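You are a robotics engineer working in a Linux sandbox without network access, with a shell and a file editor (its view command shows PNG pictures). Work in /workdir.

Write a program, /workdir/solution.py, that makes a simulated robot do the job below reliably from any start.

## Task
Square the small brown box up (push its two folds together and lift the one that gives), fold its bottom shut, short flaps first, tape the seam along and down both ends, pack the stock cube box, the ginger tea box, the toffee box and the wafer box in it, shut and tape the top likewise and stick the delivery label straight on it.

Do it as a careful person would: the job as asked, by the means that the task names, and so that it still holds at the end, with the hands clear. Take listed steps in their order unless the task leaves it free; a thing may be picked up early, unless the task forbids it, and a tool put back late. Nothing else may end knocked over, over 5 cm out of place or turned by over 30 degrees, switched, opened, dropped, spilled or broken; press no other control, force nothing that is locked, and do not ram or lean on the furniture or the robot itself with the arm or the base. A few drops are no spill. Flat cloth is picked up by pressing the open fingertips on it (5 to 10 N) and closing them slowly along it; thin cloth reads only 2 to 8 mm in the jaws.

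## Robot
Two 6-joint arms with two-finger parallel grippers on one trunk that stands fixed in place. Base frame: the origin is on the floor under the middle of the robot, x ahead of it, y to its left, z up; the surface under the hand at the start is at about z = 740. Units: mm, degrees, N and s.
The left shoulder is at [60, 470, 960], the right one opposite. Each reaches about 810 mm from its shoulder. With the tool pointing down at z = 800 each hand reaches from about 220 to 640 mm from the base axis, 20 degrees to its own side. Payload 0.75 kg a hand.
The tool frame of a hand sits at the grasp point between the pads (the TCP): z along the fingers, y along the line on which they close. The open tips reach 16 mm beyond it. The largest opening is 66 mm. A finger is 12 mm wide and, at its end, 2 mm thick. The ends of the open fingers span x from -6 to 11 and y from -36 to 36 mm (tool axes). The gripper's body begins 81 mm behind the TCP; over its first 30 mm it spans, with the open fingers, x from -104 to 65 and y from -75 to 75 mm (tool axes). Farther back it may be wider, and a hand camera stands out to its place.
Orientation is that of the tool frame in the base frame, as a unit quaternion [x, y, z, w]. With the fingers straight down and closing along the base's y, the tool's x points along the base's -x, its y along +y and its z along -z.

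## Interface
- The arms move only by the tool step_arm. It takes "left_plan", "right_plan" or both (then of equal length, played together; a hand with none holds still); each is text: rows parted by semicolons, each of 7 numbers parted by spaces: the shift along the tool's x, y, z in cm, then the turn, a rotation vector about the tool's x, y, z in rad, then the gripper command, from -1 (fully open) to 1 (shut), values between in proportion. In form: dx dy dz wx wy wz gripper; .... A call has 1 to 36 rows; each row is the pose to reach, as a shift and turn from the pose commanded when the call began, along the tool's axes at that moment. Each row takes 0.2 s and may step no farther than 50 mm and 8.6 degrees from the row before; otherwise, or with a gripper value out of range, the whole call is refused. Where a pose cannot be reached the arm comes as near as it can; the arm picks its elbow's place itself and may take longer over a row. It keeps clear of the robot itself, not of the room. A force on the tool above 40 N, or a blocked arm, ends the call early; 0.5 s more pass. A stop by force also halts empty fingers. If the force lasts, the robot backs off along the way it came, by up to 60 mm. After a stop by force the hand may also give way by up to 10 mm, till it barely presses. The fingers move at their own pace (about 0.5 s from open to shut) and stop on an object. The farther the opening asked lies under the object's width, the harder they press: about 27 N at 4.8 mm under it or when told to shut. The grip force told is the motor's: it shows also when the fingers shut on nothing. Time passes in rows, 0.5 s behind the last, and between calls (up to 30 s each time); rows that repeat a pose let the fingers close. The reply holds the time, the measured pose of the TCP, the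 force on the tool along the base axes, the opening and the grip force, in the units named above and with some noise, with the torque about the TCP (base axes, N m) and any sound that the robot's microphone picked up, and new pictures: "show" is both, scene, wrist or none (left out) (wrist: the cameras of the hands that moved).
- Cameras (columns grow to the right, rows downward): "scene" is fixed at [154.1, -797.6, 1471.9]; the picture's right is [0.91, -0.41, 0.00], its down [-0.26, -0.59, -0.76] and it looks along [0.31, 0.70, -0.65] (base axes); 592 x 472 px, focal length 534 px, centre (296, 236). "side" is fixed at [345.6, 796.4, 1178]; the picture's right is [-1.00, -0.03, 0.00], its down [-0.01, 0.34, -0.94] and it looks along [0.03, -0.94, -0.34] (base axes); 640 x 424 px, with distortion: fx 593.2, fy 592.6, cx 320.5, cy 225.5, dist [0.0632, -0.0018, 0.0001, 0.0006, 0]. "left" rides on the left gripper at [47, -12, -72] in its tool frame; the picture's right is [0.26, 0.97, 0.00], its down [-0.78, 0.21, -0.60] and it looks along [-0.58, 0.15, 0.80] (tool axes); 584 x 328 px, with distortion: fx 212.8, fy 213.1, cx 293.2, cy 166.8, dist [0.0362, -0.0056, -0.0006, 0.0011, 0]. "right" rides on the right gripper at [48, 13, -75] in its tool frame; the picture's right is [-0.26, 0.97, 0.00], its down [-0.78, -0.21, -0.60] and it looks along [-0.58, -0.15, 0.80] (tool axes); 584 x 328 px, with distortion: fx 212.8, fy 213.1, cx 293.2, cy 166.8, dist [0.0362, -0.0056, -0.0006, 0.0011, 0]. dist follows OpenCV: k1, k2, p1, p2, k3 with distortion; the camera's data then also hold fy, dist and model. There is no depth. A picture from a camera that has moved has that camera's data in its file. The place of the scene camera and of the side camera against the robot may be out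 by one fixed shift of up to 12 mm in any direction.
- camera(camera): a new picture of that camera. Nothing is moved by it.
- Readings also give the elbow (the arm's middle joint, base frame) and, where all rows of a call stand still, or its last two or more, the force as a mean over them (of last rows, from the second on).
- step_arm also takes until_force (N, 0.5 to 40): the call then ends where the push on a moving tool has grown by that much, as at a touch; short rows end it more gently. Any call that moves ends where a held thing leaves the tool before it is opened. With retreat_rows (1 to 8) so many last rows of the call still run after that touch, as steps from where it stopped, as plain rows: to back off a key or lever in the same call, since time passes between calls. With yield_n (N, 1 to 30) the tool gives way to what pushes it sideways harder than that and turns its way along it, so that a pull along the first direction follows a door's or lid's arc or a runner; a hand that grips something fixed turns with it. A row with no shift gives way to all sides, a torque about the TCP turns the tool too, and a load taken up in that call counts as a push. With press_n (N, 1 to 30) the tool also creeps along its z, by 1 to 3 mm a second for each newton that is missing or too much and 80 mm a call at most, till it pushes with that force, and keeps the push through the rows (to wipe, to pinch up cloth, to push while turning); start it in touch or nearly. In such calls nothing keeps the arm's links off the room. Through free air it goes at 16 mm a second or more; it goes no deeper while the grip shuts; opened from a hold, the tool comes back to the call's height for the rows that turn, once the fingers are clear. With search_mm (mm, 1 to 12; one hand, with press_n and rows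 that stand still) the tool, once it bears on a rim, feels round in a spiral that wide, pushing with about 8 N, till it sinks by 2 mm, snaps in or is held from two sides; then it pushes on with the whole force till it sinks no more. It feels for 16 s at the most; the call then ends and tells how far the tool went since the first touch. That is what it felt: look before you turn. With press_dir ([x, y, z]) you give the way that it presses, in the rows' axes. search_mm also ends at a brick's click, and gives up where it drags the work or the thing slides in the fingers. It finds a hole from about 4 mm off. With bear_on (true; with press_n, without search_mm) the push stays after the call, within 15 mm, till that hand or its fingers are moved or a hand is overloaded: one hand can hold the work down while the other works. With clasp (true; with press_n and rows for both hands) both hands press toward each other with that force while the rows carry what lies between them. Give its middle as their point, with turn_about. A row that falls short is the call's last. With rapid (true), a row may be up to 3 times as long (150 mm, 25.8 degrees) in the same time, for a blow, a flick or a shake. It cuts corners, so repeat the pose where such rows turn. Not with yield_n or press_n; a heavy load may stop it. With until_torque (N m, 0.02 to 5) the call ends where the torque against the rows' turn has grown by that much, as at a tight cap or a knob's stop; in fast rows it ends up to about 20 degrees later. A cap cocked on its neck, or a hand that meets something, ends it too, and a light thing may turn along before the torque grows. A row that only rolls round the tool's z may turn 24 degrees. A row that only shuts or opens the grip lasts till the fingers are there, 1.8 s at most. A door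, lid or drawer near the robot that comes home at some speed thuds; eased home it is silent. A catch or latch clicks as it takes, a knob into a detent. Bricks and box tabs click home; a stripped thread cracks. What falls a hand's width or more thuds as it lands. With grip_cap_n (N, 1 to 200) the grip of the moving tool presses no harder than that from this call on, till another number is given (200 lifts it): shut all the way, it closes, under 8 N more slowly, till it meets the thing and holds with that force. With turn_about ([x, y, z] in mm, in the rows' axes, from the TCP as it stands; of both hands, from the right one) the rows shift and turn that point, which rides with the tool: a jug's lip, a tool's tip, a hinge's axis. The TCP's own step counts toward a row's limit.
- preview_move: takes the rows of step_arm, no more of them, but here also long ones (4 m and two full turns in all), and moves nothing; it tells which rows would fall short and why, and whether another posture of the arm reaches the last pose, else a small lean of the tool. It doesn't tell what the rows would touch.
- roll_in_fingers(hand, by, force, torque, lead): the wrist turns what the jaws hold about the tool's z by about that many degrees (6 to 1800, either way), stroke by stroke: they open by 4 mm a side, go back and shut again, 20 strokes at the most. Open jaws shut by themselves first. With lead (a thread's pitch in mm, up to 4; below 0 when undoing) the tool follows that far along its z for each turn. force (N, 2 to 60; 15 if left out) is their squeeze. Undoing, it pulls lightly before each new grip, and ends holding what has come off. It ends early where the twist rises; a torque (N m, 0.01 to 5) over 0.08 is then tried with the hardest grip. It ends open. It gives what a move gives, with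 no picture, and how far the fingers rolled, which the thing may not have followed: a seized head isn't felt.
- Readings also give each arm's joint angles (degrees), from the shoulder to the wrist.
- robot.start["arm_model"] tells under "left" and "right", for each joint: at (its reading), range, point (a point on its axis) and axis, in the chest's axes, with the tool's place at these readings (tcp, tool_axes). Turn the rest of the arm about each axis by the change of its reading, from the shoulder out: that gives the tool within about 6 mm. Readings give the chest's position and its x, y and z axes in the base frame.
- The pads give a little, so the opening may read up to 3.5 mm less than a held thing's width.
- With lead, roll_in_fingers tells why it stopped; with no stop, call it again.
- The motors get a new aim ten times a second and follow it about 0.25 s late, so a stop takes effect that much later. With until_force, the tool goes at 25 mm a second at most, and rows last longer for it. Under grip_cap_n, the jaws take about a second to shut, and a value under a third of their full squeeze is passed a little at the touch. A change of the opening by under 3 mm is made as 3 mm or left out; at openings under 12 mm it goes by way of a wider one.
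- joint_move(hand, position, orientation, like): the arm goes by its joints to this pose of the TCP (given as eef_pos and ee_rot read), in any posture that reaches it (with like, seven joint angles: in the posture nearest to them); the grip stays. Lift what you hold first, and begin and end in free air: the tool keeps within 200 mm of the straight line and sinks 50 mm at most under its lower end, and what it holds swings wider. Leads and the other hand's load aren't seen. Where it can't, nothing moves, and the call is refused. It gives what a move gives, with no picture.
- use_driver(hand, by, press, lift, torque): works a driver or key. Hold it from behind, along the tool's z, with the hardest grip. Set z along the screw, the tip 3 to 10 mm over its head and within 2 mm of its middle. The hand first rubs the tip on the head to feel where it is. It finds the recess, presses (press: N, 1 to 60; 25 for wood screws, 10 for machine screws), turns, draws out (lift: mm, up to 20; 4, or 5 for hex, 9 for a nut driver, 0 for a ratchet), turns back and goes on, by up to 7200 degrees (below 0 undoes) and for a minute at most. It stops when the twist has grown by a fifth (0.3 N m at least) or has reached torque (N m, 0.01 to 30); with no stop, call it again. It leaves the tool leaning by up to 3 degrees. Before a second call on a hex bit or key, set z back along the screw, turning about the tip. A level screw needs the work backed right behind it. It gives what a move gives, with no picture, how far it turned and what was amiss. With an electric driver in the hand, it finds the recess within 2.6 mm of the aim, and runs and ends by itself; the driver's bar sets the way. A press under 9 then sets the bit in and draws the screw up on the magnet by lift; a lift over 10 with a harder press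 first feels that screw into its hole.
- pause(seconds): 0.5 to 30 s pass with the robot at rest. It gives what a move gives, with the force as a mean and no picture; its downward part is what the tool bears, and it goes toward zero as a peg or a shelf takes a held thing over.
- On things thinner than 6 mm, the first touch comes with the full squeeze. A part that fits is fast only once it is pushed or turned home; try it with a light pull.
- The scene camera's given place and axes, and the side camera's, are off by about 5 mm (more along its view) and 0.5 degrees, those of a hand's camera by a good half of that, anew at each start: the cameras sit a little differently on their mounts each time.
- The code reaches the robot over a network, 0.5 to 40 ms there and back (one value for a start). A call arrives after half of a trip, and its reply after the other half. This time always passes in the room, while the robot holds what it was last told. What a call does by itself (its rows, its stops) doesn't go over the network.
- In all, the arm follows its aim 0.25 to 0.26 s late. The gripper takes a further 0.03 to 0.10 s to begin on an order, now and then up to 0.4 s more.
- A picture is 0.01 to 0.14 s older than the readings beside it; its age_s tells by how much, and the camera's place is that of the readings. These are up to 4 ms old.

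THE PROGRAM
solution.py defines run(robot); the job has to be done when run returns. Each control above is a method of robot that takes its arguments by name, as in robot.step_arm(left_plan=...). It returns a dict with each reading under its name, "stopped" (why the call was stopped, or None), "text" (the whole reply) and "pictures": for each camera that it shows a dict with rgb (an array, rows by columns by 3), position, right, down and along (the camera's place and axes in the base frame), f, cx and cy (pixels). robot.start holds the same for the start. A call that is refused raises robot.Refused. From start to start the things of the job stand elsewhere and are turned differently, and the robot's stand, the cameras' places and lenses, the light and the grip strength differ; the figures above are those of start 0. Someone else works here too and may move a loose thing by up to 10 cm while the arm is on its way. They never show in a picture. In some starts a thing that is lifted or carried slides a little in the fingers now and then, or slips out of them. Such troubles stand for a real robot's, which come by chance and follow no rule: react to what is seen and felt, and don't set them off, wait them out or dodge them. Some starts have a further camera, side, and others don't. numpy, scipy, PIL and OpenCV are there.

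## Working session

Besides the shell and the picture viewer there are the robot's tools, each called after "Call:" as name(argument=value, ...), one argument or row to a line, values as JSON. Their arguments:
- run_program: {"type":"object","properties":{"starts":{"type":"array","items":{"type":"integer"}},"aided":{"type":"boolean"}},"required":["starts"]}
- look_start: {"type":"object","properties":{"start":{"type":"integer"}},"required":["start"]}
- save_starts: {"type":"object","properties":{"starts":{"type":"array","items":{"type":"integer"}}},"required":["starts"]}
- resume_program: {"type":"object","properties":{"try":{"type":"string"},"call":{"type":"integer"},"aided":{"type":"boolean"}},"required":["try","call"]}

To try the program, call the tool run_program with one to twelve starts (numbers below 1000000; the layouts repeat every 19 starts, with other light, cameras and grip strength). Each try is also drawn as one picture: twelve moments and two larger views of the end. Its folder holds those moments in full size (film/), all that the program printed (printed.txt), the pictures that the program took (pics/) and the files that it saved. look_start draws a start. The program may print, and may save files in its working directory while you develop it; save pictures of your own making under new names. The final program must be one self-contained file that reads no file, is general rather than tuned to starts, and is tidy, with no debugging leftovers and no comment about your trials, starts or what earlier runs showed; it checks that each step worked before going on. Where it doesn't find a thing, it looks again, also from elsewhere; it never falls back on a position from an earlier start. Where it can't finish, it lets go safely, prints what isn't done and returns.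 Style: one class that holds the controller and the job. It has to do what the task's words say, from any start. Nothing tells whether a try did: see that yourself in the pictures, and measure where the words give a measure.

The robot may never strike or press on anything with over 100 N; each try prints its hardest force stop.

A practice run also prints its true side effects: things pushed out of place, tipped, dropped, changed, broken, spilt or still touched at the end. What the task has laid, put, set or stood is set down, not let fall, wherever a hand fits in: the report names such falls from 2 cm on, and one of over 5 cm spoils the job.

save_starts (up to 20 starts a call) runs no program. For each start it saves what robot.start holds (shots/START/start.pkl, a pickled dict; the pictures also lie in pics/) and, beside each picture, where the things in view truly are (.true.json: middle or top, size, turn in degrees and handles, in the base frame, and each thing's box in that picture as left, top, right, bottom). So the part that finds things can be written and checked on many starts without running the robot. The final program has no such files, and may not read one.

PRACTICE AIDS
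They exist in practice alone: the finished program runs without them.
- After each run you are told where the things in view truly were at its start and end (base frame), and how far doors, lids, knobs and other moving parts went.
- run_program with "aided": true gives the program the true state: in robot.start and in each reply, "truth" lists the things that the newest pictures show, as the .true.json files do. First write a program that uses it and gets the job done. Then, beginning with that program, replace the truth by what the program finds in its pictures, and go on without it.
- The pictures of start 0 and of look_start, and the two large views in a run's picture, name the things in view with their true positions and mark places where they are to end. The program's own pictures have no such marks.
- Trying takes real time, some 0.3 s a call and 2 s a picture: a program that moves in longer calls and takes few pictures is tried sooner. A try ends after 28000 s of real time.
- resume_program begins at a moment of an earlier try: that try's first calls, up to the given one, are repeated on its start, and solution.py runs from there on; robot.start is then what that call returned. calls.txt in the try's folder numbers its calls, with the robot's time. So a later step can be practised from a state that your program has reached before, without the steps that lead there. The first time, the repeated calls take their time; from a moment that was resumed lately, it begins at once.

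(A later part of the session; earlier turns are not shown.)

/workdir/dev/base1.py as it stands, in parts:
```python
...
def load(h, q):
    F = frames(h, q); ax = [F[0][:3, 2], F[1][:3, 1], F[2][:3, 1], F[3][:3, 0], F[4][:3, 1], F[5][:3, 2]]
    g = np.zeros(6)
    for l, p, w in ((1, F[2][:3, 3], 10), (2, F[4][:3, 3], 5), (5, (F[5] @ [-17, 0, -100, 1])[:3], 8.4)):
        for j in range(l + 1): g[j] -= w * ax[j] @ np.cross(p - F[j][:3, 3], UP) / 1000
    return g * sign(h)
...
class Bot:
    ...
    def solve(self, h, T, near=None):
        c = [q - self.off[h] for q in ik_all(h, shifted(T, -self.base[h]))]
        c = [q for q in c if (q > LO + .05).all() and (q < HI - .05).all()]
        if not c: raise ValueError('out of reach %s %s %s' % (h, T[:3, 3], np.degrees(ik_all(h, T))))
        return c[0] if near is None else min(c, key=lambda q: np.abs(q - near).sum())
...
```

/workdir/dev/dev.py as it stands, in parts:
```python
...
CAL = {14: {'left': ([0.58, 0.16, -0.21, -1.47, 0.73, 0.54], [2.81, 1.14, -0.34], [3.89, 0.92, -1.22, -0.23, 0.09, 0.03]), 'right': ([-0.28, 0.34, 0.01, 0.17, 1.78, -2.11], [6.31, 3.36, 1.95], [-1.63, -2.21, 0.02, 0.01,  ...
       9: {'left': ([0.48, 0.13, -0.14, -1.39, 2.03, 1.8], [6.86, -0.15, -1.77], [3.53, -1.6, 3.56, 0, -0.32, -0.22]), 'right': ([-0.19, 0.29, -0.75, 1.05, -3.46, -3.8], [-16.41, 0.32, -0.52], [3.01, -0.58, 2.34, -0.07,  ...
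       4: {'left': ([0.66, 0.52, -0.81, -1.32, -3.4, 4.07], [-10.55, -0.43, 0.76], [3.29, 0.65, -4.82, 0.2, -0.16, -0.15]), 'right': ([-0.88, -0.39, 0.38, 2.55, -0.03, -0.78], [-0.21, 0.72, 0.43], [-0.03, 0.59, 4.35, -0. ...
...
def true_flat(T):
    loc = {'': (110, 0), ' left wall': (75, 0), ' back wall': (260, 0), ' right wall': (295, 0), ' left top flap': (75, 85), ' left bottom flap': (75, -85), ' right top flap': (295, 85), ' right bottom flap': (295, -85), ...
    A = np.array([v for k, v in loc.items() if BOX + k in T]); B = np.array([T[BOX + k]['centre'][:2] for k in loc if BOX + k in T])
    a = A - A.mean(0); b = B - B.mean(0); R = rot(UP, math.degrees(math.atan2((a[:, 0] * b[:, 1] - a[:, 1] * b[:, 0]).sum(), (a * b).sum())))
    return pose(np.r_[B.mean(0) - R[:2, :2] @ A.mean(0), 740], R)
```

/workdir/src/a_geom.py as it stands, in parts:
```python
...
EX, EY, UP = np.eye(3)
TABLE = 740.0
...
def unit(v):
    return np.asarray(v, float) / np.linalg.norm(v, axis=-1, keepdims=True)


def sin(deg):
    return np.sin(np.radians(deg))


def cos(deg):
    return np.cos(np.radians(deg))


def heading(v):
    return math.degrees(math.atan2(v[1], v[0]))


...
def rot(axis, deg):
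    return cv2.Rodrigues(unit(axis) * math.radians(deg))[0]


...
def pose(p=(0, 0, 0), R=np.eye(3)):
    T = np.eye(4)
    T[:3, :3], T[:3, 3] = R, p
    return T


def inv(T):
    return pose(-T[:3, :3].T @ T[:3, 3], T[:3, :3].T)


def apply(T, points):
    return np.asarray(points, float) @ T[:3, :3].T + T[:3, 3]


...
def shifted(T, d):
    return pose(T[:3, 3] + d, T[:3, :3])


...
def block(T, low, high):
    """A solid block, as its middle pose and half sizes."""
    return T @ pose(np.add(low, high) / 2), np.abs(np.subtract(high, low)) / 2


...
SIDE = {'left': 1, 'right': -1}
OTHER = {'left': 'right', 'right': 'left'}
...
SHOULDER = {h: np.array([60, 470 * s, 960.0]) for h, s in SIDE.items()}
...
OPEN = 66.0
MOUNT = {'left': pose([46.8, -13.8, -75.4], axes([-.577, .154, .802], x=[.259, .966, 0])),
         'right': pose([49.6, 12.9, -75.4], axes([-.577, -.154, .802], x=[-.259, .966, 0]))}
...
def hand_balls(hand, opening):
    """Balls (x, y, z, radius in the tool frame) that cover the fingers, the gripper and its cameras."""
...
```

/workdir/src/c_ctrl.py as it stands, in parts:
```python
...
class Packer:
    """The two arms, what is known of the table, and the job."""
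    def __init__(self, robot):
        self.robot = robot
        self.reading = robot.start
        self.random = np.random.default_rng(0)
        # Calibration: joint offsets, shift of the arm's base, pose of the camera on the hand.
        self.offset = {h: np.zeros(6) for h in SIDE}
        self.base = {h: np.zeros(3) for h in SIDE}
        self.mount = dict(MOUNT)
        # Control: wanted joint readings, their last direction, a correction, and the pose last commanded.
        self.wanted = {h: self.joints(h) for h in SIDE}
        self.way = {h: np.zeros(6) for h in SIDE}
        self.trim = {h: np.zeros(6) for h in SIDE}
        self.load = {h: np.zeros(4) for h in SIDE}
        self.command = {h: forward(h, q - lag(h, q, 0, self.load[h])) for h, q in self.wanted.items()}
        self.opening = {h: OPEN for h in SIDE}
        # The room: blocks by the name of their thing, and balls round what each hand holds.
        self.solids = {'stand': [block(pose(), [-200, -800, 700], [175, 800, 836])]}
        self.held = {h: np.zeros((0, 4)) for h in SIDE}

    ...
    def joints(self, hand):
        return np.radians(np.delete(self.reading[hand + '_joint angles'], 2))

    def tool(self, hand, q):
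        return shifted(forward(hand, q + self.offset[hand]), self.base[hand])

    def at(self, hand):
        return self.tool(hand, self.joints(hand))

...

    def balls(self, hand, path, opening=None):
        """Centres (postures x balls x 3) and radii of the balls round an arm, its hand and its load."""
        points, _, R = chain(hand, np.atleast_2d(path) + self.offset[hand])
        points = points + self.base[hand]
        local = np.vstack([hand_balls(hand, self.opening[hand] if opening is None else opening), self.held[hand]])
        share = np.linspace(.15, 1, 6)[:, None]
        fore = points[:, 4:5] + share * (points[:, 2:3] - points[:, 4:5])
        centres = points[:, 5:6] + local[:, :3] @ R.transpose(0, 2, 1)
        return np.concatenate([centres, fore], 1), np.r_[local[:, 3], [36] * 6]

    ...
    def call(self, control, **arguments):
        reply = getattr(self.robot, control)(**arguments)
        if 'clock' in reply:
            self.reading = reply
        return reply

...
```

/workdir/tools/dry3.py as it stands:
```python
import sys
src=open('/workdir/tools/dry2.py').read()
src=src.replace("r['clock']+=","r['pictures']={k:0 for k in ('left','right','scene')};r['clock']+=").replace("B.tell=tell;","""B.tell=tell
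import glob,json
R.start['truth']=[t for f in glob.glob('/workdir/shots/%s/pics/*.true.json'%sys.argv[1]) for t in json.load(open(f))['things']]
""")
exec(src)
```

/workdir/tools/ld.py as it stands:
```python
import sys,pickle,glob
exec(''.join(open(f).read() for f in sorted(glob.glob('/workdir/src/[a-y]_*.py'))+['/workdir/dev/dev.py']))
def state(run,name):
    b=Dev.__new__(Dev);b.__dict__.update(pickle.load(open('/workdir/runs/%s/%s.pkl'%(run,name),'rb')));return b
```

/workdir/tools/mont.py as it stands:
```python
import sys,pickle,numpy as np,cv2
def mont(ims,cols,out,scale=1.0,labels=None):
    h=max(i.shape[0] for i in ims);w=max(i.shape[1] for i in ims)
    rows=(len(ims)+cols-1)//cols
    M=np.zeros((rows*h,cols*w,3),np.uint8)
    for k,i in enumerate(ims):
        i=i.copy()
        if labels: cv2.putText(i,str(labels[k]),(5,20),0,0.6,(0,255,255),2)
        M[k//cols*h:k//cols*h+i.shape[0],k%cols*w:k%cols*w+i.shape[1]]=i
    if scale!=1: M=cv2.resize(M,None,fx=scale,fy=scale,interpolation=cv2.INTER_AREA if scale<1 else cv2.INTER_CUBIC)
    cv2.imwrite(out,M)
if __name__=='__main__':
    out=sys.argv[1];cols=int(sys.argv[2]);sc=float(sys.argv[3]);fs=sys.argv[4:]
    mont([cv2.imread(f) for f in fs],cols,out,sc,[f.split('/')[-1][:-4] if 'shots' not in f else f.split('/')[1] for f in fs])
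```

View /workdir/view/a.png

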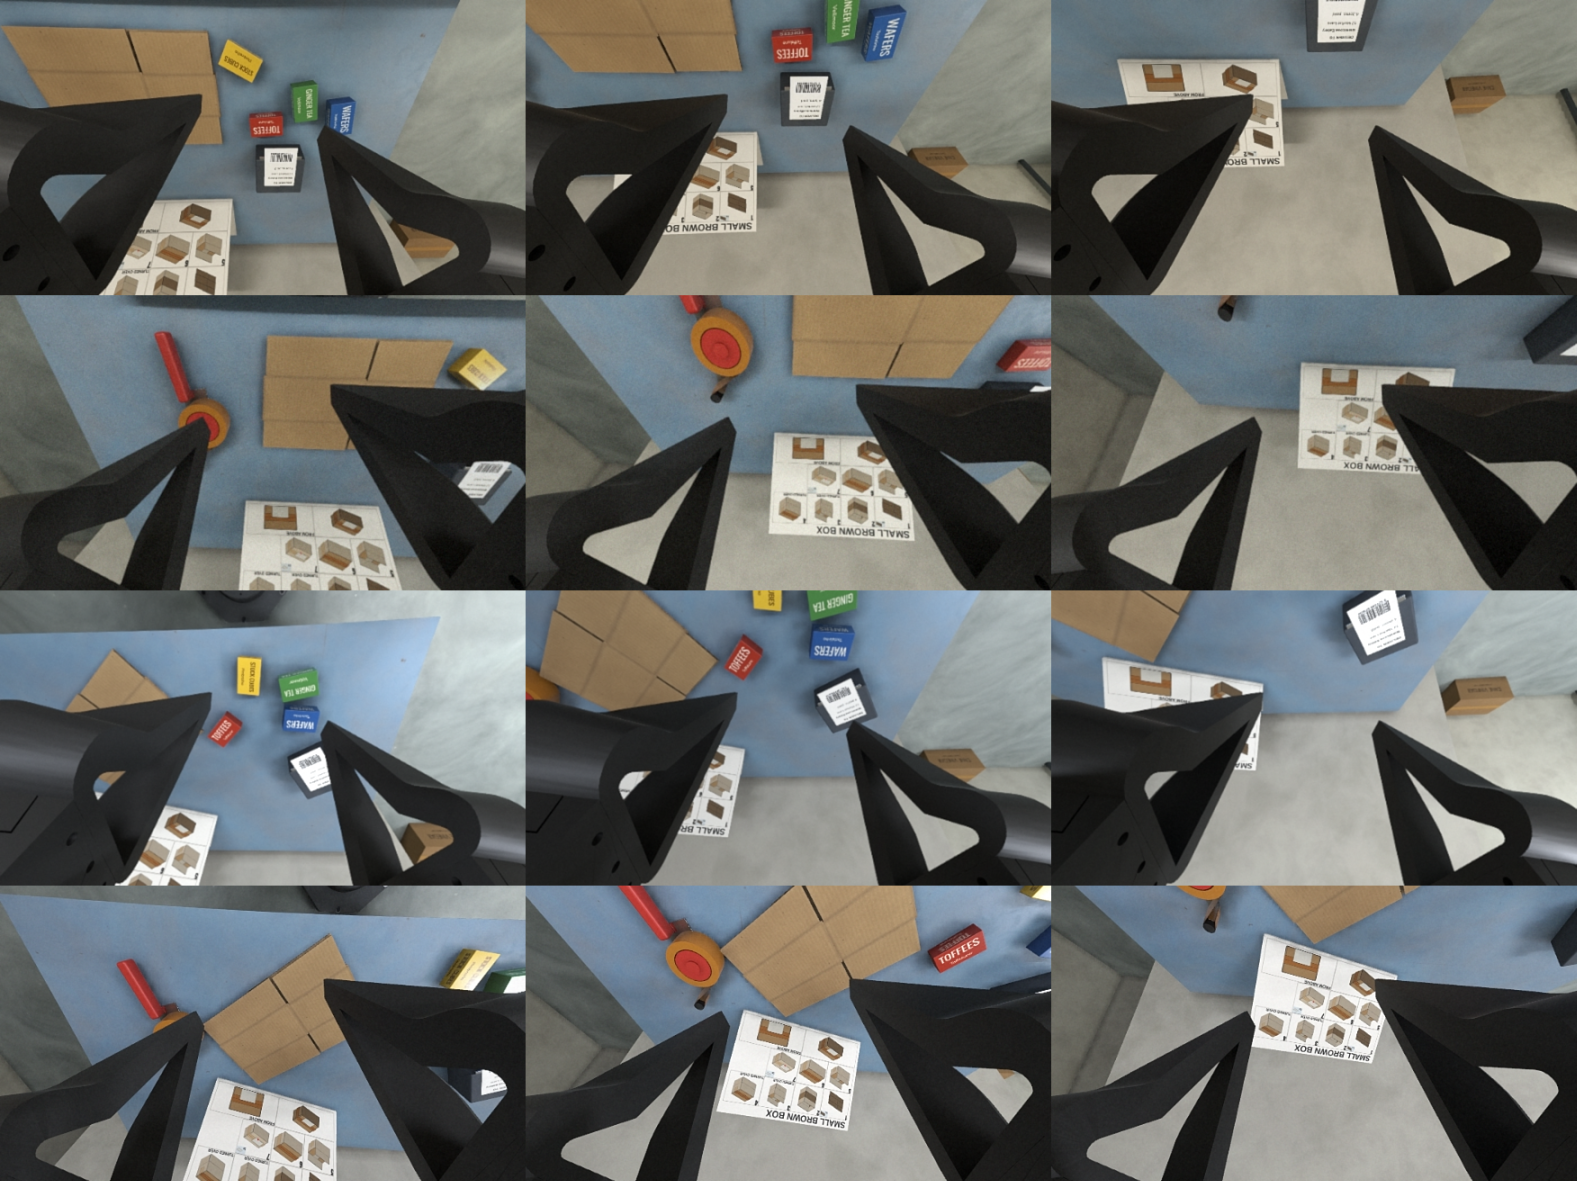

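```bash
cd /workdir
cat > /tmp/t.py <<'EOF'
import glob,cv2,numpy as np,sys
sys.path.insert(0,'tools')
from mont import mont
ims=[]
for s in (14,0,2,6,10,15):
  for h in ('left','right'):
    fs=sorted(glob.glob('runs/044_start%d/pics/0*_%s.png'%(s,h)))[1:]
    P=np.vstack([cv2.GaussianBlur(cv2.imread(f),(0,0),1)[:100].reshape(-1,3) for f in fs[:2]+fs[3:]])
    L=np.log(P+12.);a=L[:,2]-L[:,1];b=L[:,0]-L[:,1]
    t=(b-a>.2)&(P.max(1)>70);c=(a-b>.4)&(a>.05)&(a<.3)
    print(s,h,'table',np.median(P[t],0)[::-1],np.median(a[t]).round(2),np.median(b[t]).round(2),'card',np.median(P[c],0)[::-1],np.median(a[c]).round(2),np.median(b[c]).round(2))
    if s in (14,2,10):
      im=np.zeros((480,520,3),np.uint8);x=np.clip((a+1.1)*200,0,519).astype(int);y=np.clip((.9-b)*200,0,479).astype(int)
      for k in np.arange(-1.5,1.6,.5):
        cv2.line(im,(int((k+1.1)*200),0),(int((k+1.1)*200),480),(60,60,60));cv2.line(im,(0,int((.9-k)*200)),(520,int((.9-k)*200)),(60,60,60))
        cv2.putText(im,'%.1f'%k,(int((k+1.1)*200),475),0,.4,(255,255,255));cv2.putText(im,'%.1f'%k,(0,int((.9-k)*200)),0,.4,(255,255,255))
      H=np.zeros((480,520));np.add.at(H,(y,x),1);k=H[y,x]>3;im[y[k],x[k]]=np.clip(P[k]*1.3,0,255);ims.append(im)
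mont(ims,3,'view/a.png')
EOF
python3 /tmp/t.py
```

```text
14 left table [104. 123. 134.] -0.15 0.07 card [149. 119.  80.] 0.2 -0.35
14 right table [109. 129. 142.] -0.15 0.09 card [157. 129.  90.] 0.18 -0.32
0 left table [113. 135. 157.] -0.17 0.14 card [145. 121.  89.] 0.17 -0.27
0 right table [118. 139. 162.] -0.15 0.13 card [164. 136. 101.] 0.17 -0.27
2 left table [133. 156. 170.] -0.14 0.08 card [189. 153. 106.] 0.2 -0.33
2 right table [126. 148. 158.] -0.15 0.07 card [169. 140.  96.] 0.17 -0.34
6 left table [115. 139. 156.] -0.17 0.1 card [172. 143. 101.] 0.17 -0.31
6 right table [ 91. 109. 124.] -0.17 0.11 card [158. 136.  99.] 0.14 -0.29
10 left table [113. 133. 144.] -0.15 0.07 card [164. 132.  88.] 0.2 -0.35
10 right table [ 99. 117. 127.] -0.14 0.07 card [153. 123.  83.] 0.2 -0.35
15 left table [ 63.  98. 136.] -0.35 0.35 card [172. 134.  88.] 0.23 -0.38
15 right table [ 79.  91. 107.] -0.13 0.16 card [164. 124.  80.] 0.25 -0.39
```

View /workdir/view/a.png

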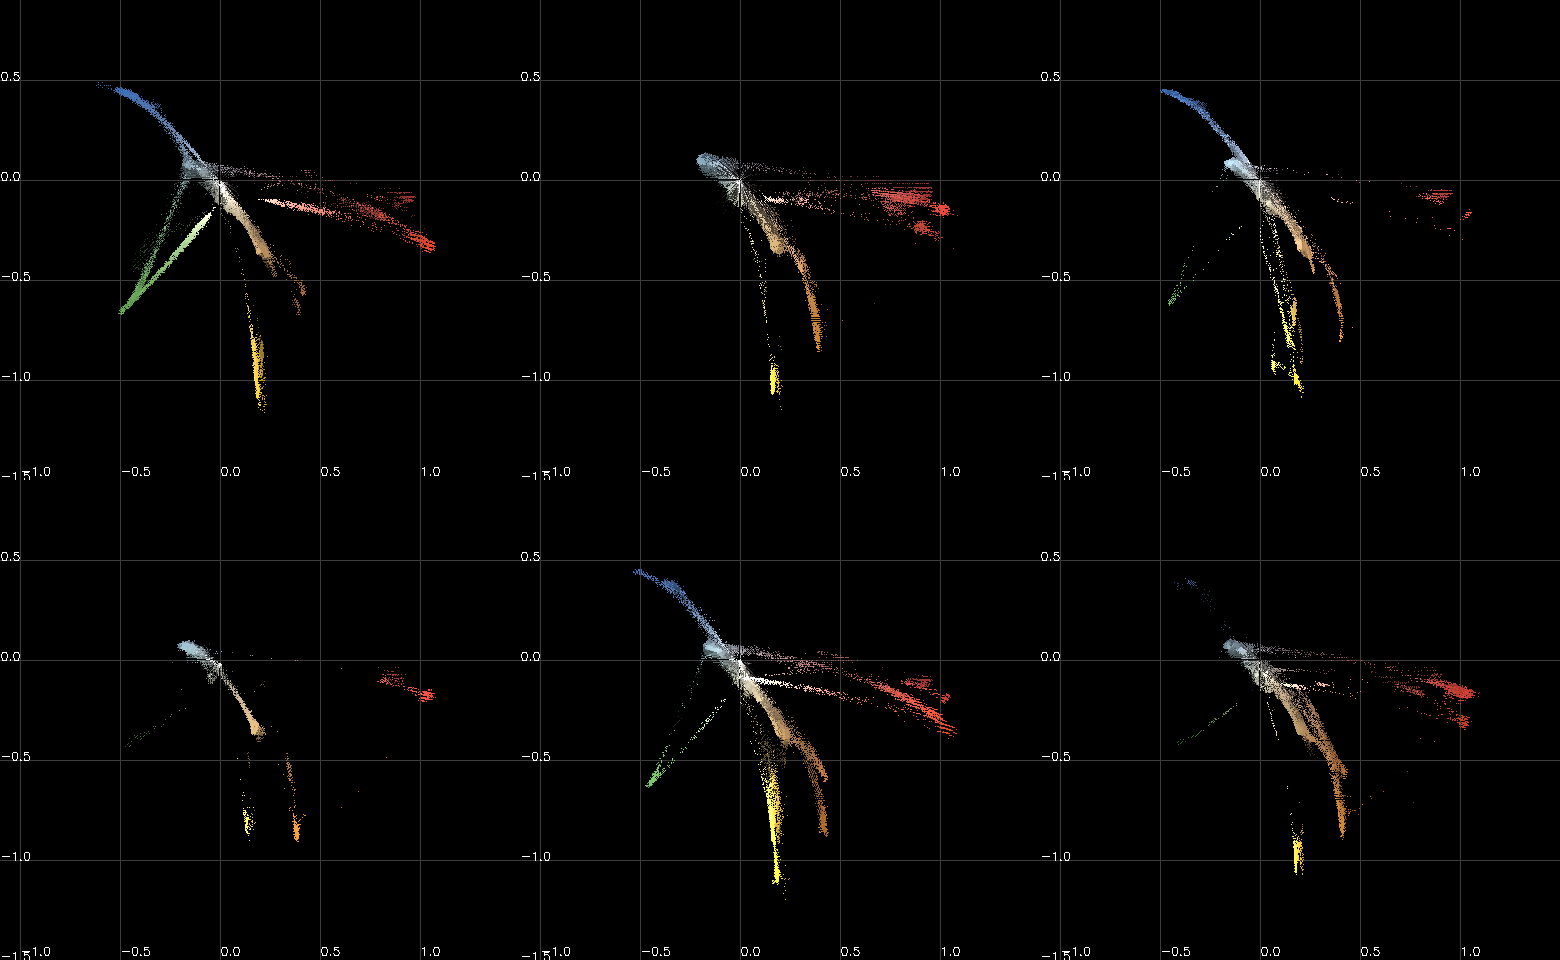

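```bash
cd /workdir && cat > src/b_see.py <<'EOF'

# ------------------------------------------------------------------ pictures

# Colours as log(R / G) and log(B / G). Dark and white are greys, told apart by their brightness.
COLOURS = ['table', 'grey', 'card', 'tape', 'yellow', 'green', 'red', 'blue', 'dark', 'white', 'hidden']
SWATCHES = np.array([(0, -.15, .08), (1, 0, -.04), (1, .02, -.12), (2, .18, -.32), (2, .26, -.45), (3, .38, -.8),
                     (3, .38, -.6), (4, .17, -1), (4, .1, -.62), (5, -.45, -.6), (5, -.25, -.32), (6, .9, -.2),
                     (6, .45, -.1), (7, -.38, .38)], np.float32)


def chroma(rgb):
    logs = np.log(cv2.GaussianBlur(rgb, (0, 0), .8) + 12)
    return logs[..., ::2] - logs[..., 1:2]


def colour_cast(rgb):
    """How far the table's colour in a picture is from its swatch."""
    pixels, middle = chroma(rgb[:100]).reshape(-1, 2), SWATCHES[0, 1:]
    for width in (.17, .1, .06):
        middle = np.median(pixels[np.linalg.norm(pixels - middle, axis=1) < width], 0)
    return np.nan_to_num(middle - SWATCHES[0, 1:])


def classify(rgb, cast):
    """The colour of each pixel, as its place in COLOURS."""
    distances = (((chroma(rgb) - cast)[:, :, None] - SWATCHES[:, 1:]) ** 2).sum(-1)
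    colours = SWATCHES[distances.argmin(-1), 0].astype(np.uint8)
    light = cv2.GaussianBlur(rgb[..., 1], (0, 0), .8)
    table = np.median(np.append(light[(colours == 0) & (light > 70)], [130] * 500))
    colours[(colours < 2) & (light < .5 * table)] = COLOURS.index('dark')
    colours[(colours == 1) & (light > min(1.35 * table, 225))] = COLOURS.index('white')
    return colours


def evidence(view, look):
    """For each pixel 1, 0 or -1: it has a colour named in look before the slash, after it, or another."""
    if look not in view:
        own, doubtful = (np.isin(view['colours'], [COLOURS.index(name) for name in names.split()])
                         for names in (look + ' hidden').split('/'))
        own = cv2.morphologyEx(own.astype(np.uint8), cv2.MORPH_OPEN, np.ones((2, 2)), anchor=(0, 0)) if 0 else own.astype(np.uint8)
        own = cv2.morphologyEx(own, cv2.MORPH_CLOSE, np.ones((5, 5)))
        view[look] = np.where(own, 1, doubtful - 1).astype(np.float32)
    return view[look]


def project(view, camera, points):
    seen = (points - camera[:3, 3]) @ camera[:3, :3]
    return seen[:, :2] / np.maximum(seen[:, 2:], 15) * view['focus'] + view['centre']


def rays(view, pixels):
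    """Directions of pixels in the camera's frame."""
    return unit(np.concatenate([(pixels - view['centre']) / view['focus'], np.ones_like(pixels[..., :1])], -1))


def outline(view, pixels, groups):
    """The mask that convex shapes cover, and the corners round each. A group lists a shape's rows of pixels."""
    mask = np.zeros(view['colours'].shape, np.uint8)
    hulls = [group[cv2.convexHull(pixels[group].astype(np.float32), returnPoints=False)[:, 0]] for group in groups]
    for hull in hulls:
        cv2.fillConvexPoly(mask, np.rint(pixels[hull] * 8).astype(np.int32), 1, shift=3)
    return mask, hulls


def edges(view, look, pixels, groups, width):
    """Seeks the picture's edges across a model's outline.

    Gives A and b such that A @ pixels.ravel() - b are the distances to them, and the number of places sought.
    """
    mask, hulls = outline(view, pixels, groups)
    first, second = np.concatenate(hulls), np.concatenate([np.roll(hull, -1) for hull in hulls])
    counts = (np.linalg.norm(pixels[second] - pixels[first], axis=1) / 5).astype(int)
    share = np.concatenate([(np.arange(n) + .75) / (n + .5) for n in counts])[:, None]
    first, second = np.repeat(first, counts), np.repeat(second, counts)
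    points = pixels[first] * (1 - share) + pixels[second] * share
    normals = unit(pixels[second] - pixels[first]) @ [[0, -1], [1, 0]]

    def across(image, steps, order=0):
        return map_coordinates(image, (points[:, None] + steps[..., None] * normals[:, None]).T[::-1], order=order).T

    steps = np.arange(-width - 4., width + 5)
    profile = across(evidence(view, look), steps)
    sought = ~across(mask, np.array([2., 4.])).any(1) & (np.abs(profile[:, width + 2:width + 7]).min(1) > 0)
    step = np.lib.stride_tricks.sliding_window_view(profile, 8, 1) @ [1, 1, 1, 1, -1, -1, -1, -1]
    worth = np.where(step >= 6, np.cumsum(profile, 1)[:, 3:-4] - .5 * np.abs(steps[3:-4]), -999)
    found = steps[3:-4][worth.argmax(1)] + .5
    shades = np.stack([across(layer, found[:, None] + np.arange(-4., 5), 1) for layer in view['layers']], -1)
    slope = np.maximum((np.diff(shades, axis=1) * (shades[:, -2:-1] - shades[:, 1:2])).sum(-1), 1e-3) ** 3
    found += slope @ np.arange(-3.5, 4) / slope.sum(1)
    good = ~across(mask, np.array([2., 4.])).any(1) & (step.max(1, initial=0) >= 6)
    A = np.zeros((len(points), *pixels.shape))
    A[np.arange(len(A)), first], A[np.arange(len(A)), second] = normals * (1 - share), normals * share
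    return A[good].reshape(-1, pixels.size), ((points * normals).sum(1) + found)[good], (sought | good).sum()


def corners(solid):
    return apply(solid[0], np.array(list(itertools.product((-1, 1), repeat=3))) * solid[1])


def prism(T, plan, low, high):
    return apply(T, [(x, y, z) for x, y in plan for z in (low, high)])


def lying(x, z=TABLE):
    """The pose for x, y and a heading."""
    return pose([x[0], x[1], z], rot(UP, x[2]))
EOF
sed -i '/MORPH_OPEN/d; s/cv2.morphologyEx(own, cv2.MORPH_CLOSE/cv2.morphologyEx(own.astype(np.uint8), cv2.MORPH_CLOSE/' src/b_see.py
cat > src/b_things.py <<'EOF'

# ------------------------------------------------------------------ what the things look like
# A model is a dict from looks (see evidence) to convex shapes, each given by its corners.

CARD = 'card tape/yellow green red blue'
GOODS = {'stock cube box': ('yellow', (75, 48, 30)), 'ginger tea box': ('green', (80, 52, 40)),
         'toffee box': ('red', (78, 50, 32)), 'wafer box': ('blue', (80, 54, 38))}
GUN_HEIGHT, LABEL_HEIGHT = 769, 815.3


def flat_model(x):
    """The flat carton about its middle: x from its left fold to its right one, y toward its top flaps."""
    left = [(u, s * 124, z) for u, z in ((-184, 7.2), (-35, 12.2)) for s in (1, -1)]
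    return {CARD: [apply(lying(x), left), corners(block(lying(x), [-33, -128, 11], [183, 128, 12.5]))]}


def goods_model(colour, size, T):
    doubtful = {'yellow', 'green', 'red', 'blue', 'white'} - {colour}
    return {colour + '/' + ' '.join(sorted(doubtful)): [corners((T, np.divide(size, 2)))]}


def gun_model(G):
    def disc(radius, low, high):
        return prism(G, [(35 + radius * cos(a), 11 + radius * sin(a)) for a in range(0, 360, 20)], low, high)
    return {'red/white': [disc(36, 28, 29), corners(block(G, [-153, -29, -16], [-22, -7, 16]))],
            'tape red/card white': [disc(53.5, -24, 24)]}


def feeder_model(L):
    """The label, with x along its length, and the feeder under it."""
    return {'white/': [corners(block(L, [-57, -38, 0], [57, 38, 0]))],
            'dark/white grey': [corners(block(L, [-33, -60, -75], [85, 60, -1]))]}
EOF
cat >> src/d_look.py <<'EOF'

    def picture(self, hand):
        """A view from a hand's camera: straightened, sorted by colour, with the arms marked as hiding it."""
        shot = self.call('camera', camera=hand)['pictures'][hand]
        view = dict(hand=hand, joints=self.joints(hand), focus=np.array([shot['f'], shot.get('fy', shot['f'])]),
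                    centre=np.array([shot['cx'], shot['cy']]) - .5)
        lens = np.vstack([np.column_stack([np.diag(view['focus']), view['centre']]), UP])
        rgb = cv2.undistort(shot['rgb'], lens, np.array(shot.get('dist', [0] * 5), float)).astype(np.float32)
        colours = classify(rgb, self.cast.setdefault(hand, colour_cast(rgb)) if hand not in self.cast else self.cast[hand])
        height, width = colours.shape
        sight = rays(view, np.stack(np.meshgrid(np.arange(1.5, width, 4), np.arange(1.5, height, 4)), -1))
        plain = np.isin(colours, [COLOURS.index(name) for name in ('grey', 'dark', 'white')])
        hidden = cv2.dilate((rgb.max(-1) == 0).astype(np.uint8), np.ones((5, 5))) > 0
        for arm in SIDE:
            centres, radii = self.balls(arm, self.joints(arm), self.reading[arm + '_width'], np.zeros((0, 4)))
            centres = apply(inv(self.camera(view)), centres[0])
            gap = np.sqrt(np.abs((centres ** 2).sum(1) - np.maximum(sight @ centres.T, 0) ** 2)) - radii
            gap = cv2.resize(gap[..., centres[:, 2] > radii + 5].min(-1, initial=99), (width, height))
            hidden |= (gap < -2) | plain & (gap < (7 if arm == hand else 30))
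        colours[hidden] = COLOURS.index('hidden')
        red, green, blue = cv2.split(rgb)
        return dict(view, colours=colours, layers=[red - green, blue - green, .3 * green])

    def camera(self, view):
        return self.tool(view['hand'], view['joints']) @ self.mount[view['hand']]

    def drawn(self, views, model):
        """The pixels of a model's corners in each view, and for each look the rows of its shapes."""
        shapes = [shape for look in model for shape in model[look]]
        rows = iter(np.split(np.arange(sum(map(len, shapes))), np.cumsum([len(shape) for shape in shapes])))
        pixels = np.array([project(view, self.camera(view), np.vstack(shapes)) for view in views])
        return pixels, {look: [next(rows) for _ in model[look]] for look in model}

    def cover(self, views, model):
        """The sum of the evidence that a model covers."""
        pixels, groups = self.drawn(views, model)
        total = 0
        for (view, seen), look in itertools.product(zip(views, pixels), groups):
            mask = outline(view, seen, groups[look])[0]
            total += cv2.mean(evidence(view, look), mask)[0] * cv2.countNonZero(mask)
        return total

    def search(self, views, model, guesses, steps):
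        """The parameters, climbed to from the best of some guesses, with which a model covers most evidence."""
        results = []
        for score, x in sorted(((self.cover(views, model(x)), x) for x in guesses), key=lambda r: -r[0])[:3]:
            for scale in (1, .5, .25, .12):
                before = None
                while before != score:
                    before = score
                    for step in np.vstack([np.diag(steps), -np.diag(steps)]) * scale:
                        trial = self.cover(views, model(x + step)) if step.any() else score
                        if trial > score + 2:
                            score, x = trial, x + step
            results.append((score, np.array(x, float)))
        return max(results, key=lambda r: r[0])[1]

    def refine(self, views, model, x, spread, prior=None, widths=(10, 6, 3, 2)):
        """Fits a model's outline to the edges in the views. Gives its parameters, and each view's share of hits."""
        prior = x if prior is None else prior
        for width in widths:
            pixels, groups = self.drawn(views, model(x))
            slopes = np.stack([self.drawn(views, model(x + d))[0] - pixels for d in .01 * np.eye(len(x))], -1) / .01
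            found = [(k, *edges(view, look, pixels[k], groups[look], width))
                     for k, view in enumerate(views) for look in groups]
            misses = np.concatenate([A @ pixels[k].ravel() - b for k, A, b, _ in found])
            J = np.vstack([A @ slopes[k].reshape(-1, len(x)) for k, A, _, _ in found])
            step, stiff = np.zeros(len(x)), (max(width / 3, 1) / np.array(spread, float)) ** 2
            for scale in (1, .5, .3, .25, .25):
                weighted = J.T / (1 + ((misses + J @ step) / (scale * width)) ** 2)
                step = -np.linalg.solve(weighted @ J + np.diag(stiff), weighted @ misses + stiff * (x - prior))
            x = x + step
        owners = np.concatenate([[k] * len(b) for k, _, b, _ in found]).astype(int)
        hits = np.bincount(owners, np.abs(misses + J @ step) < 1.5, len(views))
        return x, hits, np.bincount([k for k, *_ in found], [sought for *_, sought in found])

    def blobs(self, views, look, height, low, high):
        """Where patches of a look lie at some height, within these bounds of x and y."""
        found = []
        for view in views:
            camera = self.camera(view)
            _, _, stats, middles = cv2.connectedComponentsWithStats(cv2.erode((evidence(view, look) > 0).astype(np.uint8), None))
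            for sight in rays(view, middles[1:][stats[1:, 4] > 40]) @ camera[:3, :3].T:
                point = (camera[:3, 3] + sight * (height - camera[2, 3]) / min(sight[2], -.01))[:2]
                if (point > low).all() and (point < high).all():
                    found.append(point)
        return found
EOF
python3 - <<'EOF'
import re
s=open('/workdir/src/c_ctrl.py').read()
s=s.replace("        self.mount = dict(MOUNT)\n","        self.mount = dict(MOUNT)\n        self.cast = {}\n")
s=s.replace("def balls(self, hand, path, opening=None):","def balls(self, hand, path, opening=None, held=None):")
s=s.replace("""        local = np.vstack([hand_balls(hand, self.opening[hand] if opening is None else opening), self.held[hand]])""","""        local = np.vstack([hand_balls(hand, self.opening[hand] if opening is None else opening),
                           self.held[hand] if held is None else held])""")
s=s.replace("""[block(pose(), [-200, -800, 700], [175, 800, 836])]}""","""[block(pose(), [-200, -800, 700], [175, 800, 836])],
                       'shoulders': [block(pose(p), [-90, -90, -150], [80, 90, 50]) for p in SHOULDER.values()]}""")
open('/workdir/src/c_ctrl.py','w').write(s)
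EOF
cat > tools/off.py <<'EOF'
exec(open('/workdir/tools/ld.py').read())
sys.path.insert(0,'/workdir/tools')
from mont import mont
class Off(Packer):
    def __init__(s,st=14):
        class R: start=pickle.load(open('/workdir/shots/%d/start.pkl'%st,'rb'))
        Packer.__init__(s,R)
    def view(s,v):
        s.reading={**{h+'_joint angles':np.insert(np.degrees(v['q'][h]),2,0) for h in SIDE},**{h+'_width':v['width'][h] for h in SIDE}}
        h=v.get('hand') or v['cam'];s.call=lambda *a,**k:{'pictures':{h:v['p']}}
        w=s.picture(h);w['tag']=v.get('tag');return w
PAL=np.array([(200,150,110),(128,128,128),(70,120,170),(0,120,255),(0,255,255),(0,200,0),(0,0,255),(255,0,0),(50,50,50),(255,255,255),(60,0,60)],np.uint8)
def bgr(v):
    g=v['layers'][2]/.3;return np.clip(np.dstack([v['layers'][1]+g,g,v['layers'][0]+g]),0,255).astype(np.uint8)
def draw(b,v,models,cls=False,k=1):
    im=cv2.resize(PAL[v['colours']] if cls else bgr(v),None,fx=k,fy=k)
    for m in models:
        px,gr=b.drawn([v],m)
        for l in gr:
            for h in outline(v,px[0],gr[l])[1]: cv2.polylines(im,[np.rint(((px[0][h]+.5)*k-.5)*8).astype(np.int32)],True,(255,0,255),1,cv2.LINE_AA,3)
    return im
EOF
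cat > /tmp/t.py <<'EOF'
exec(open('/workdir/tools/off.py').read())
ims=[]
for s in (14,0,10):
    b=Off();t=time.time();V=[b.view(v) for v in pickle.load(open('runs/044_start%d/views.pkl'%s,'rb')) if v['hand']!='scene'];print(time.time()-t,len(V),{h:(c*100) for h,c in b.cast.items()})
    for k in ((0,9,20),(3,16,24),(1,11,25))[len(ims)//6]: ims+=[bgr(V[k]),PAL[V[k]['colours']]]
mont(ims,4,'view/a.png',.66)
EOF
python3 /tmp/t.py
```

```text
2.263262987136841 26 {'left': array([ 2.5, -1.9], dtype=float32), 'right': array([ 1.6, -0.5], dtype=float32)}
2.223362445831299 26 {'left': array([ 9.8, -8.1], dtype=float32), 'right': array([-0.3,  5.6], dtype=float32)}
2.1484570503234863 26 {'left': array([ 2.4, -2.9], dtype=float32), 'right': array([ 3.9, -2.7], dtype=float32)}
```

View /workdir/view/a.png

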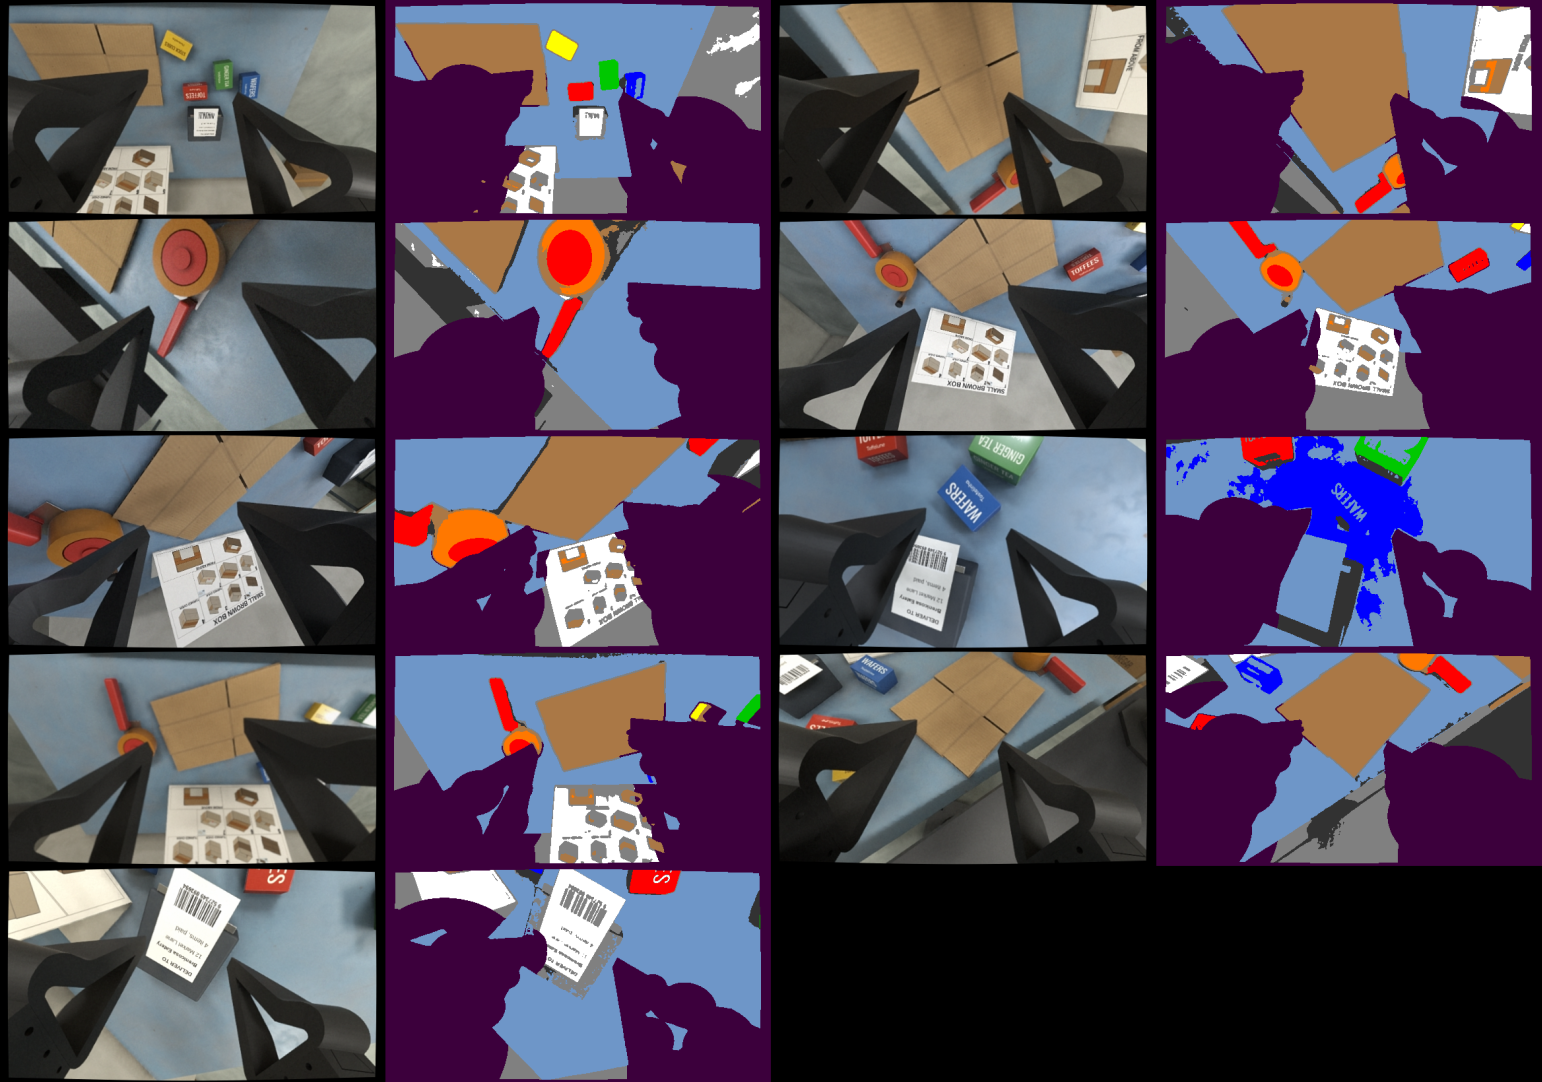

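```bash
cd /workdir && python3 - <<'EOF'
s=open('/workdir/src/b_see.py').read()
a=s.index('def colour_cast');b=s.index('def classify')
s=s[:a]+'''def colour_cast(rgb):
    """A camera's cast, told by the card in one of its pictures."""
    away = chroma(rgb).reshape(-1, 2) - SWATCHES[3, 1:]
    return .7 * np.median(np.vstack([away[np.linalg.norm(away, axis=1) < .14], np.zeros((300, 2), np.float32)]), 0)


'''+s[b:]
s=s.replace("colours[(colours == 1) & (light > min(1.35 * table, 225))]","colours[(colours < 2) & (np.abs(hues - SWATCHES[1, 1:]).sum(-1) < .18) & (light > min(1.3 * table, 220))]")
s=s.replace("    distances = (((chroma(rgb) - cast)[:, :, None] - SWATCHES[:, 1:]) ** 2).sum(-1)","    hues = chroma(rgb) - cast\n    distances = ((hues[:, :, None] - SWATCHES[:, 1:]) ** 2).sum(-1)")
s+='''

def grown(mask, pixels):
    return cv2.dilate(mask.astype(np.uint8), cv2.getStructuringElement(cv2.MORPH_ELLIPSE, (2 * pixels + 1,) * 2)) > 0
'''
open('/workdir/src/b_see.py','w').write(s)
s=open('/workdir/src/d_look.py').read()
a=s.index('        colours = classify(');b=s.index("        colours[hidden] =")
s=s[:a]+'''        colours = view['colours'] = classify(rgb, self.cast.setdefault(hand, colour_cast(rgb)))
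        fingers = np.vstack([(FINGER + [0, self.reading[hand + '_width'] / 2, 0]) * [1, s, 1] for s in (1, -1)])
        fingers = outline(view, project(view, self.mount[hand], fingers), np.arange(len(fingers)).reshape(2, -1))[0]
        other, (height, width) = OTHER[hand], colours.shape
        centres, radii = self.balls(other, self.joints(other), held=np.zeros((0, 4)))
        centres = apply(inv(self.camera(view)), centres[0])
        sight = rays(view, np.stack(np.meshgrid(np.arange(1.5, width, 4), np.arange(1.5, height, 4)), -1))
        gap = np.sqrt(np.abs((centres ** 2).sum(1) - np.maximum(sight @ centres.T, 0) ** 2)) - radii
        gap = cv2.resize(gap.min(-1), (width, height))
        plain = np.isin(colours, [COLOURS.index('grey'), COLOURS.index('dark')])
        hidden = grown(rgb.max(-1) == 0, 2) | (fingers > 0) | (gap < -2) | plain & (grown(fingers, 20) | (gap < 30))
'''+s[b:]
s=s.replace("dict(view, colours=colours, layers","dict(view, layers")
open('/workdir/src/d_look.py','w').write(s)
s=open('/workdir/src/a_geom.py').read()
s=s.replace("MOUNT = {","""FINGER = np.array([(x * half, y, z) for half, thick, z in ((5, 2, 16), (25, 26, -38), (25, 36, -72))
                   for x in (1, -1) for y in (0, thick)], float)
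MOUNT = {""")
open('/workdir/src/a_geom.py','w').write(s)
EOF
cat > src/e_find.py <<'EOF'

    # -------------------------------------------------------------- finding things

    def locate(self, views, model, look, height, low, high, headings):
        """Roughly where a thing lies, as x, y and heading, or None."""
        guesses = [np.array([*p, a]) for p in self.blobs(views, look, height, low, high) for a in headings]
        return self.search(views, model, guesses, [24, 24, 12]) if guesses else None

    def adjust(self, views, x, widths):
        """Fits the flat carton's place and the errors of both arms and their cameras to views of the carton."""
        def model(x):
            for hand, errors in zip(SIDE, x[3:].reshape(2, 15)):
                self.offset[hand], self.base[hand] = np.radians(errors[:6]), errors[6:9]
                self.mount[hand] = shifted(MOUNT[hand], errors[9:12]) @ pose(R=cv2.Rodrigues(np.radians(errors[12:]))[0])
            return flat_model(x)
        spread = [1e4] * 3 + [.8, .8, .8, 3, 3, 3, 12, 5, 5, 3, 3, 3, .3, .3, .3] * 2
        x, hits, sought = self.refine(views, model, x, spread, np.r_[x[:3], np.zeros(30)], widths)
        model(x)
        return x, hits / np.maximum(sought, 1)
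EOF
cat > tools/t_cal.py <<'EOF'
exec(open('/workdir/tools/off.py').read())
def calib(run,verbose=True):
    b=Off();R=[v for v in pickle.load(open('runs/%s/views.pkl'%run,'rb')) if v['hand']!='scene'];V=[b.view(v) for v in R]
    b.truth={t['name']:t for v in R for t in v['truth']};F=true_flat(b.truth)@pose([185,0,0]);t=time.time()
    S=[v for v in V if v['tag']=='survey'][:4]
    x=b.locate(S,flat_model,CARD,750,(150,-550),(650,50),range(-135,-40,30))
    x,q=b.adjust(S,np.r_[x,np.zeros(30)],(40,30,20,10,5,3))
    if verbose: print(run,'true',F[:2,3],heading(F[:3,0]).__round__(1),x[:3],q*100,time.time()-t)
    C=S+[v for v in V if v['tag']=='cal']
    x,q=b.adjust(C,x,(30,20,10,5,3,2,2))
    if verbose: print(x[:3],(q*100).astype(int),time.time()-t);print(x[3:].reshape(2,15))
    b.W=lying(x)@inv(F)
    return b,V,C,x
if __name__=='__main__':
  ims=[]
  for s in (14,0,10):
    b,V,C,x=calib('044_start%d'%s)
    ims+=[draw(b,C[k],[flat_model(x)],k%2) for k in (4,7,14)]
  print(CAL[14]);mont(ims,3,'view/a.png',.9)
EOF
python3 tools/t_cal.py
```

```text
044_start14 true [ 390. -150.] -90.0 [ 382.9 -150.3  -88.5] [ 91.7  88.4  96.6 100. ] 0.28479528427124023
[ 385.3 -149.3  -89.5] [ 67  89  83  71  93  90  94  96  62  87  78  95 100  82  97  92  74  76] 0.8597617149353027
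[[ 0.3 -0.3  0.2 -1.3  0.8  0.6 -3.9 -0.5  1.   2.   0.8  1.3 -0.1  0.1  0. ]
 [ 0.   0.8 -0.2  0.   1.8 -2.3  3.9  0.5  2.9  0.3 -2.6 -2.5 -0.1  0.1  0.1]]
044_start0 true [ 492. -275.] -52.2 [ 497.2 -281.2  -51.3] [100.   97.3  97.4  84.4] 0.27237796783447266
[ 491.3 -280.8  -53. ] [100  77  66  89  75  75  59  66  74  81  69  82  79  84  96  76  94  94] 0.8202176094055176
[[-0.1 -0.2 -0.1  1.9 -1.4 -2.9 -0.7  1.5  3.4  1.6 -0.5 -1.   0.6 -0.   0. ]
 [-0.2  0.3 -0.2 -1.3  1.2 -2.3  0.8 -1.5  1.7 -0.3  0.6  1.8 -0.3  0.2  0.1]]
044_start10 true [ 396.3 -225.2] -73.4 [ 394.8 -235.4  -73. ] [84.8 98.9 85.7 92.6] 0.29195284843444824
[ 397.6 -222.9  -73.1] [86 97 87 97 66 72 88 84 61 91 55 67 76 61 72 82 82 69] 0.8736610412597656
[[-0.6 -0.6  0.4  0.5  1.1  0.2 -0.3 -0.6 -0.   2.1  1.7 -4.3  0.4  0.3  0.2]
 [-0.6  0.1  0.2  2.6 -1.2 -1.8  0.3  0.6  2.1 -1.1  0.4  1.6 -0.1 -0.4 -0.3]]
{'left': ([0.58, 0.16, -0.21, -1.47, 0.73, 0.54], [2.81, 1.14, -0.34], [3.89, 0.92, -1.22, -0.23, 0.09, 0.03]), 'right': ([-0.28, 0.34, 0.01, 0.17, 1.78, -2.11], [6.31, 3.36, 1.95], [-1.63, -2.21, 0.02, 0.01, 0.04, 0.06])}
```

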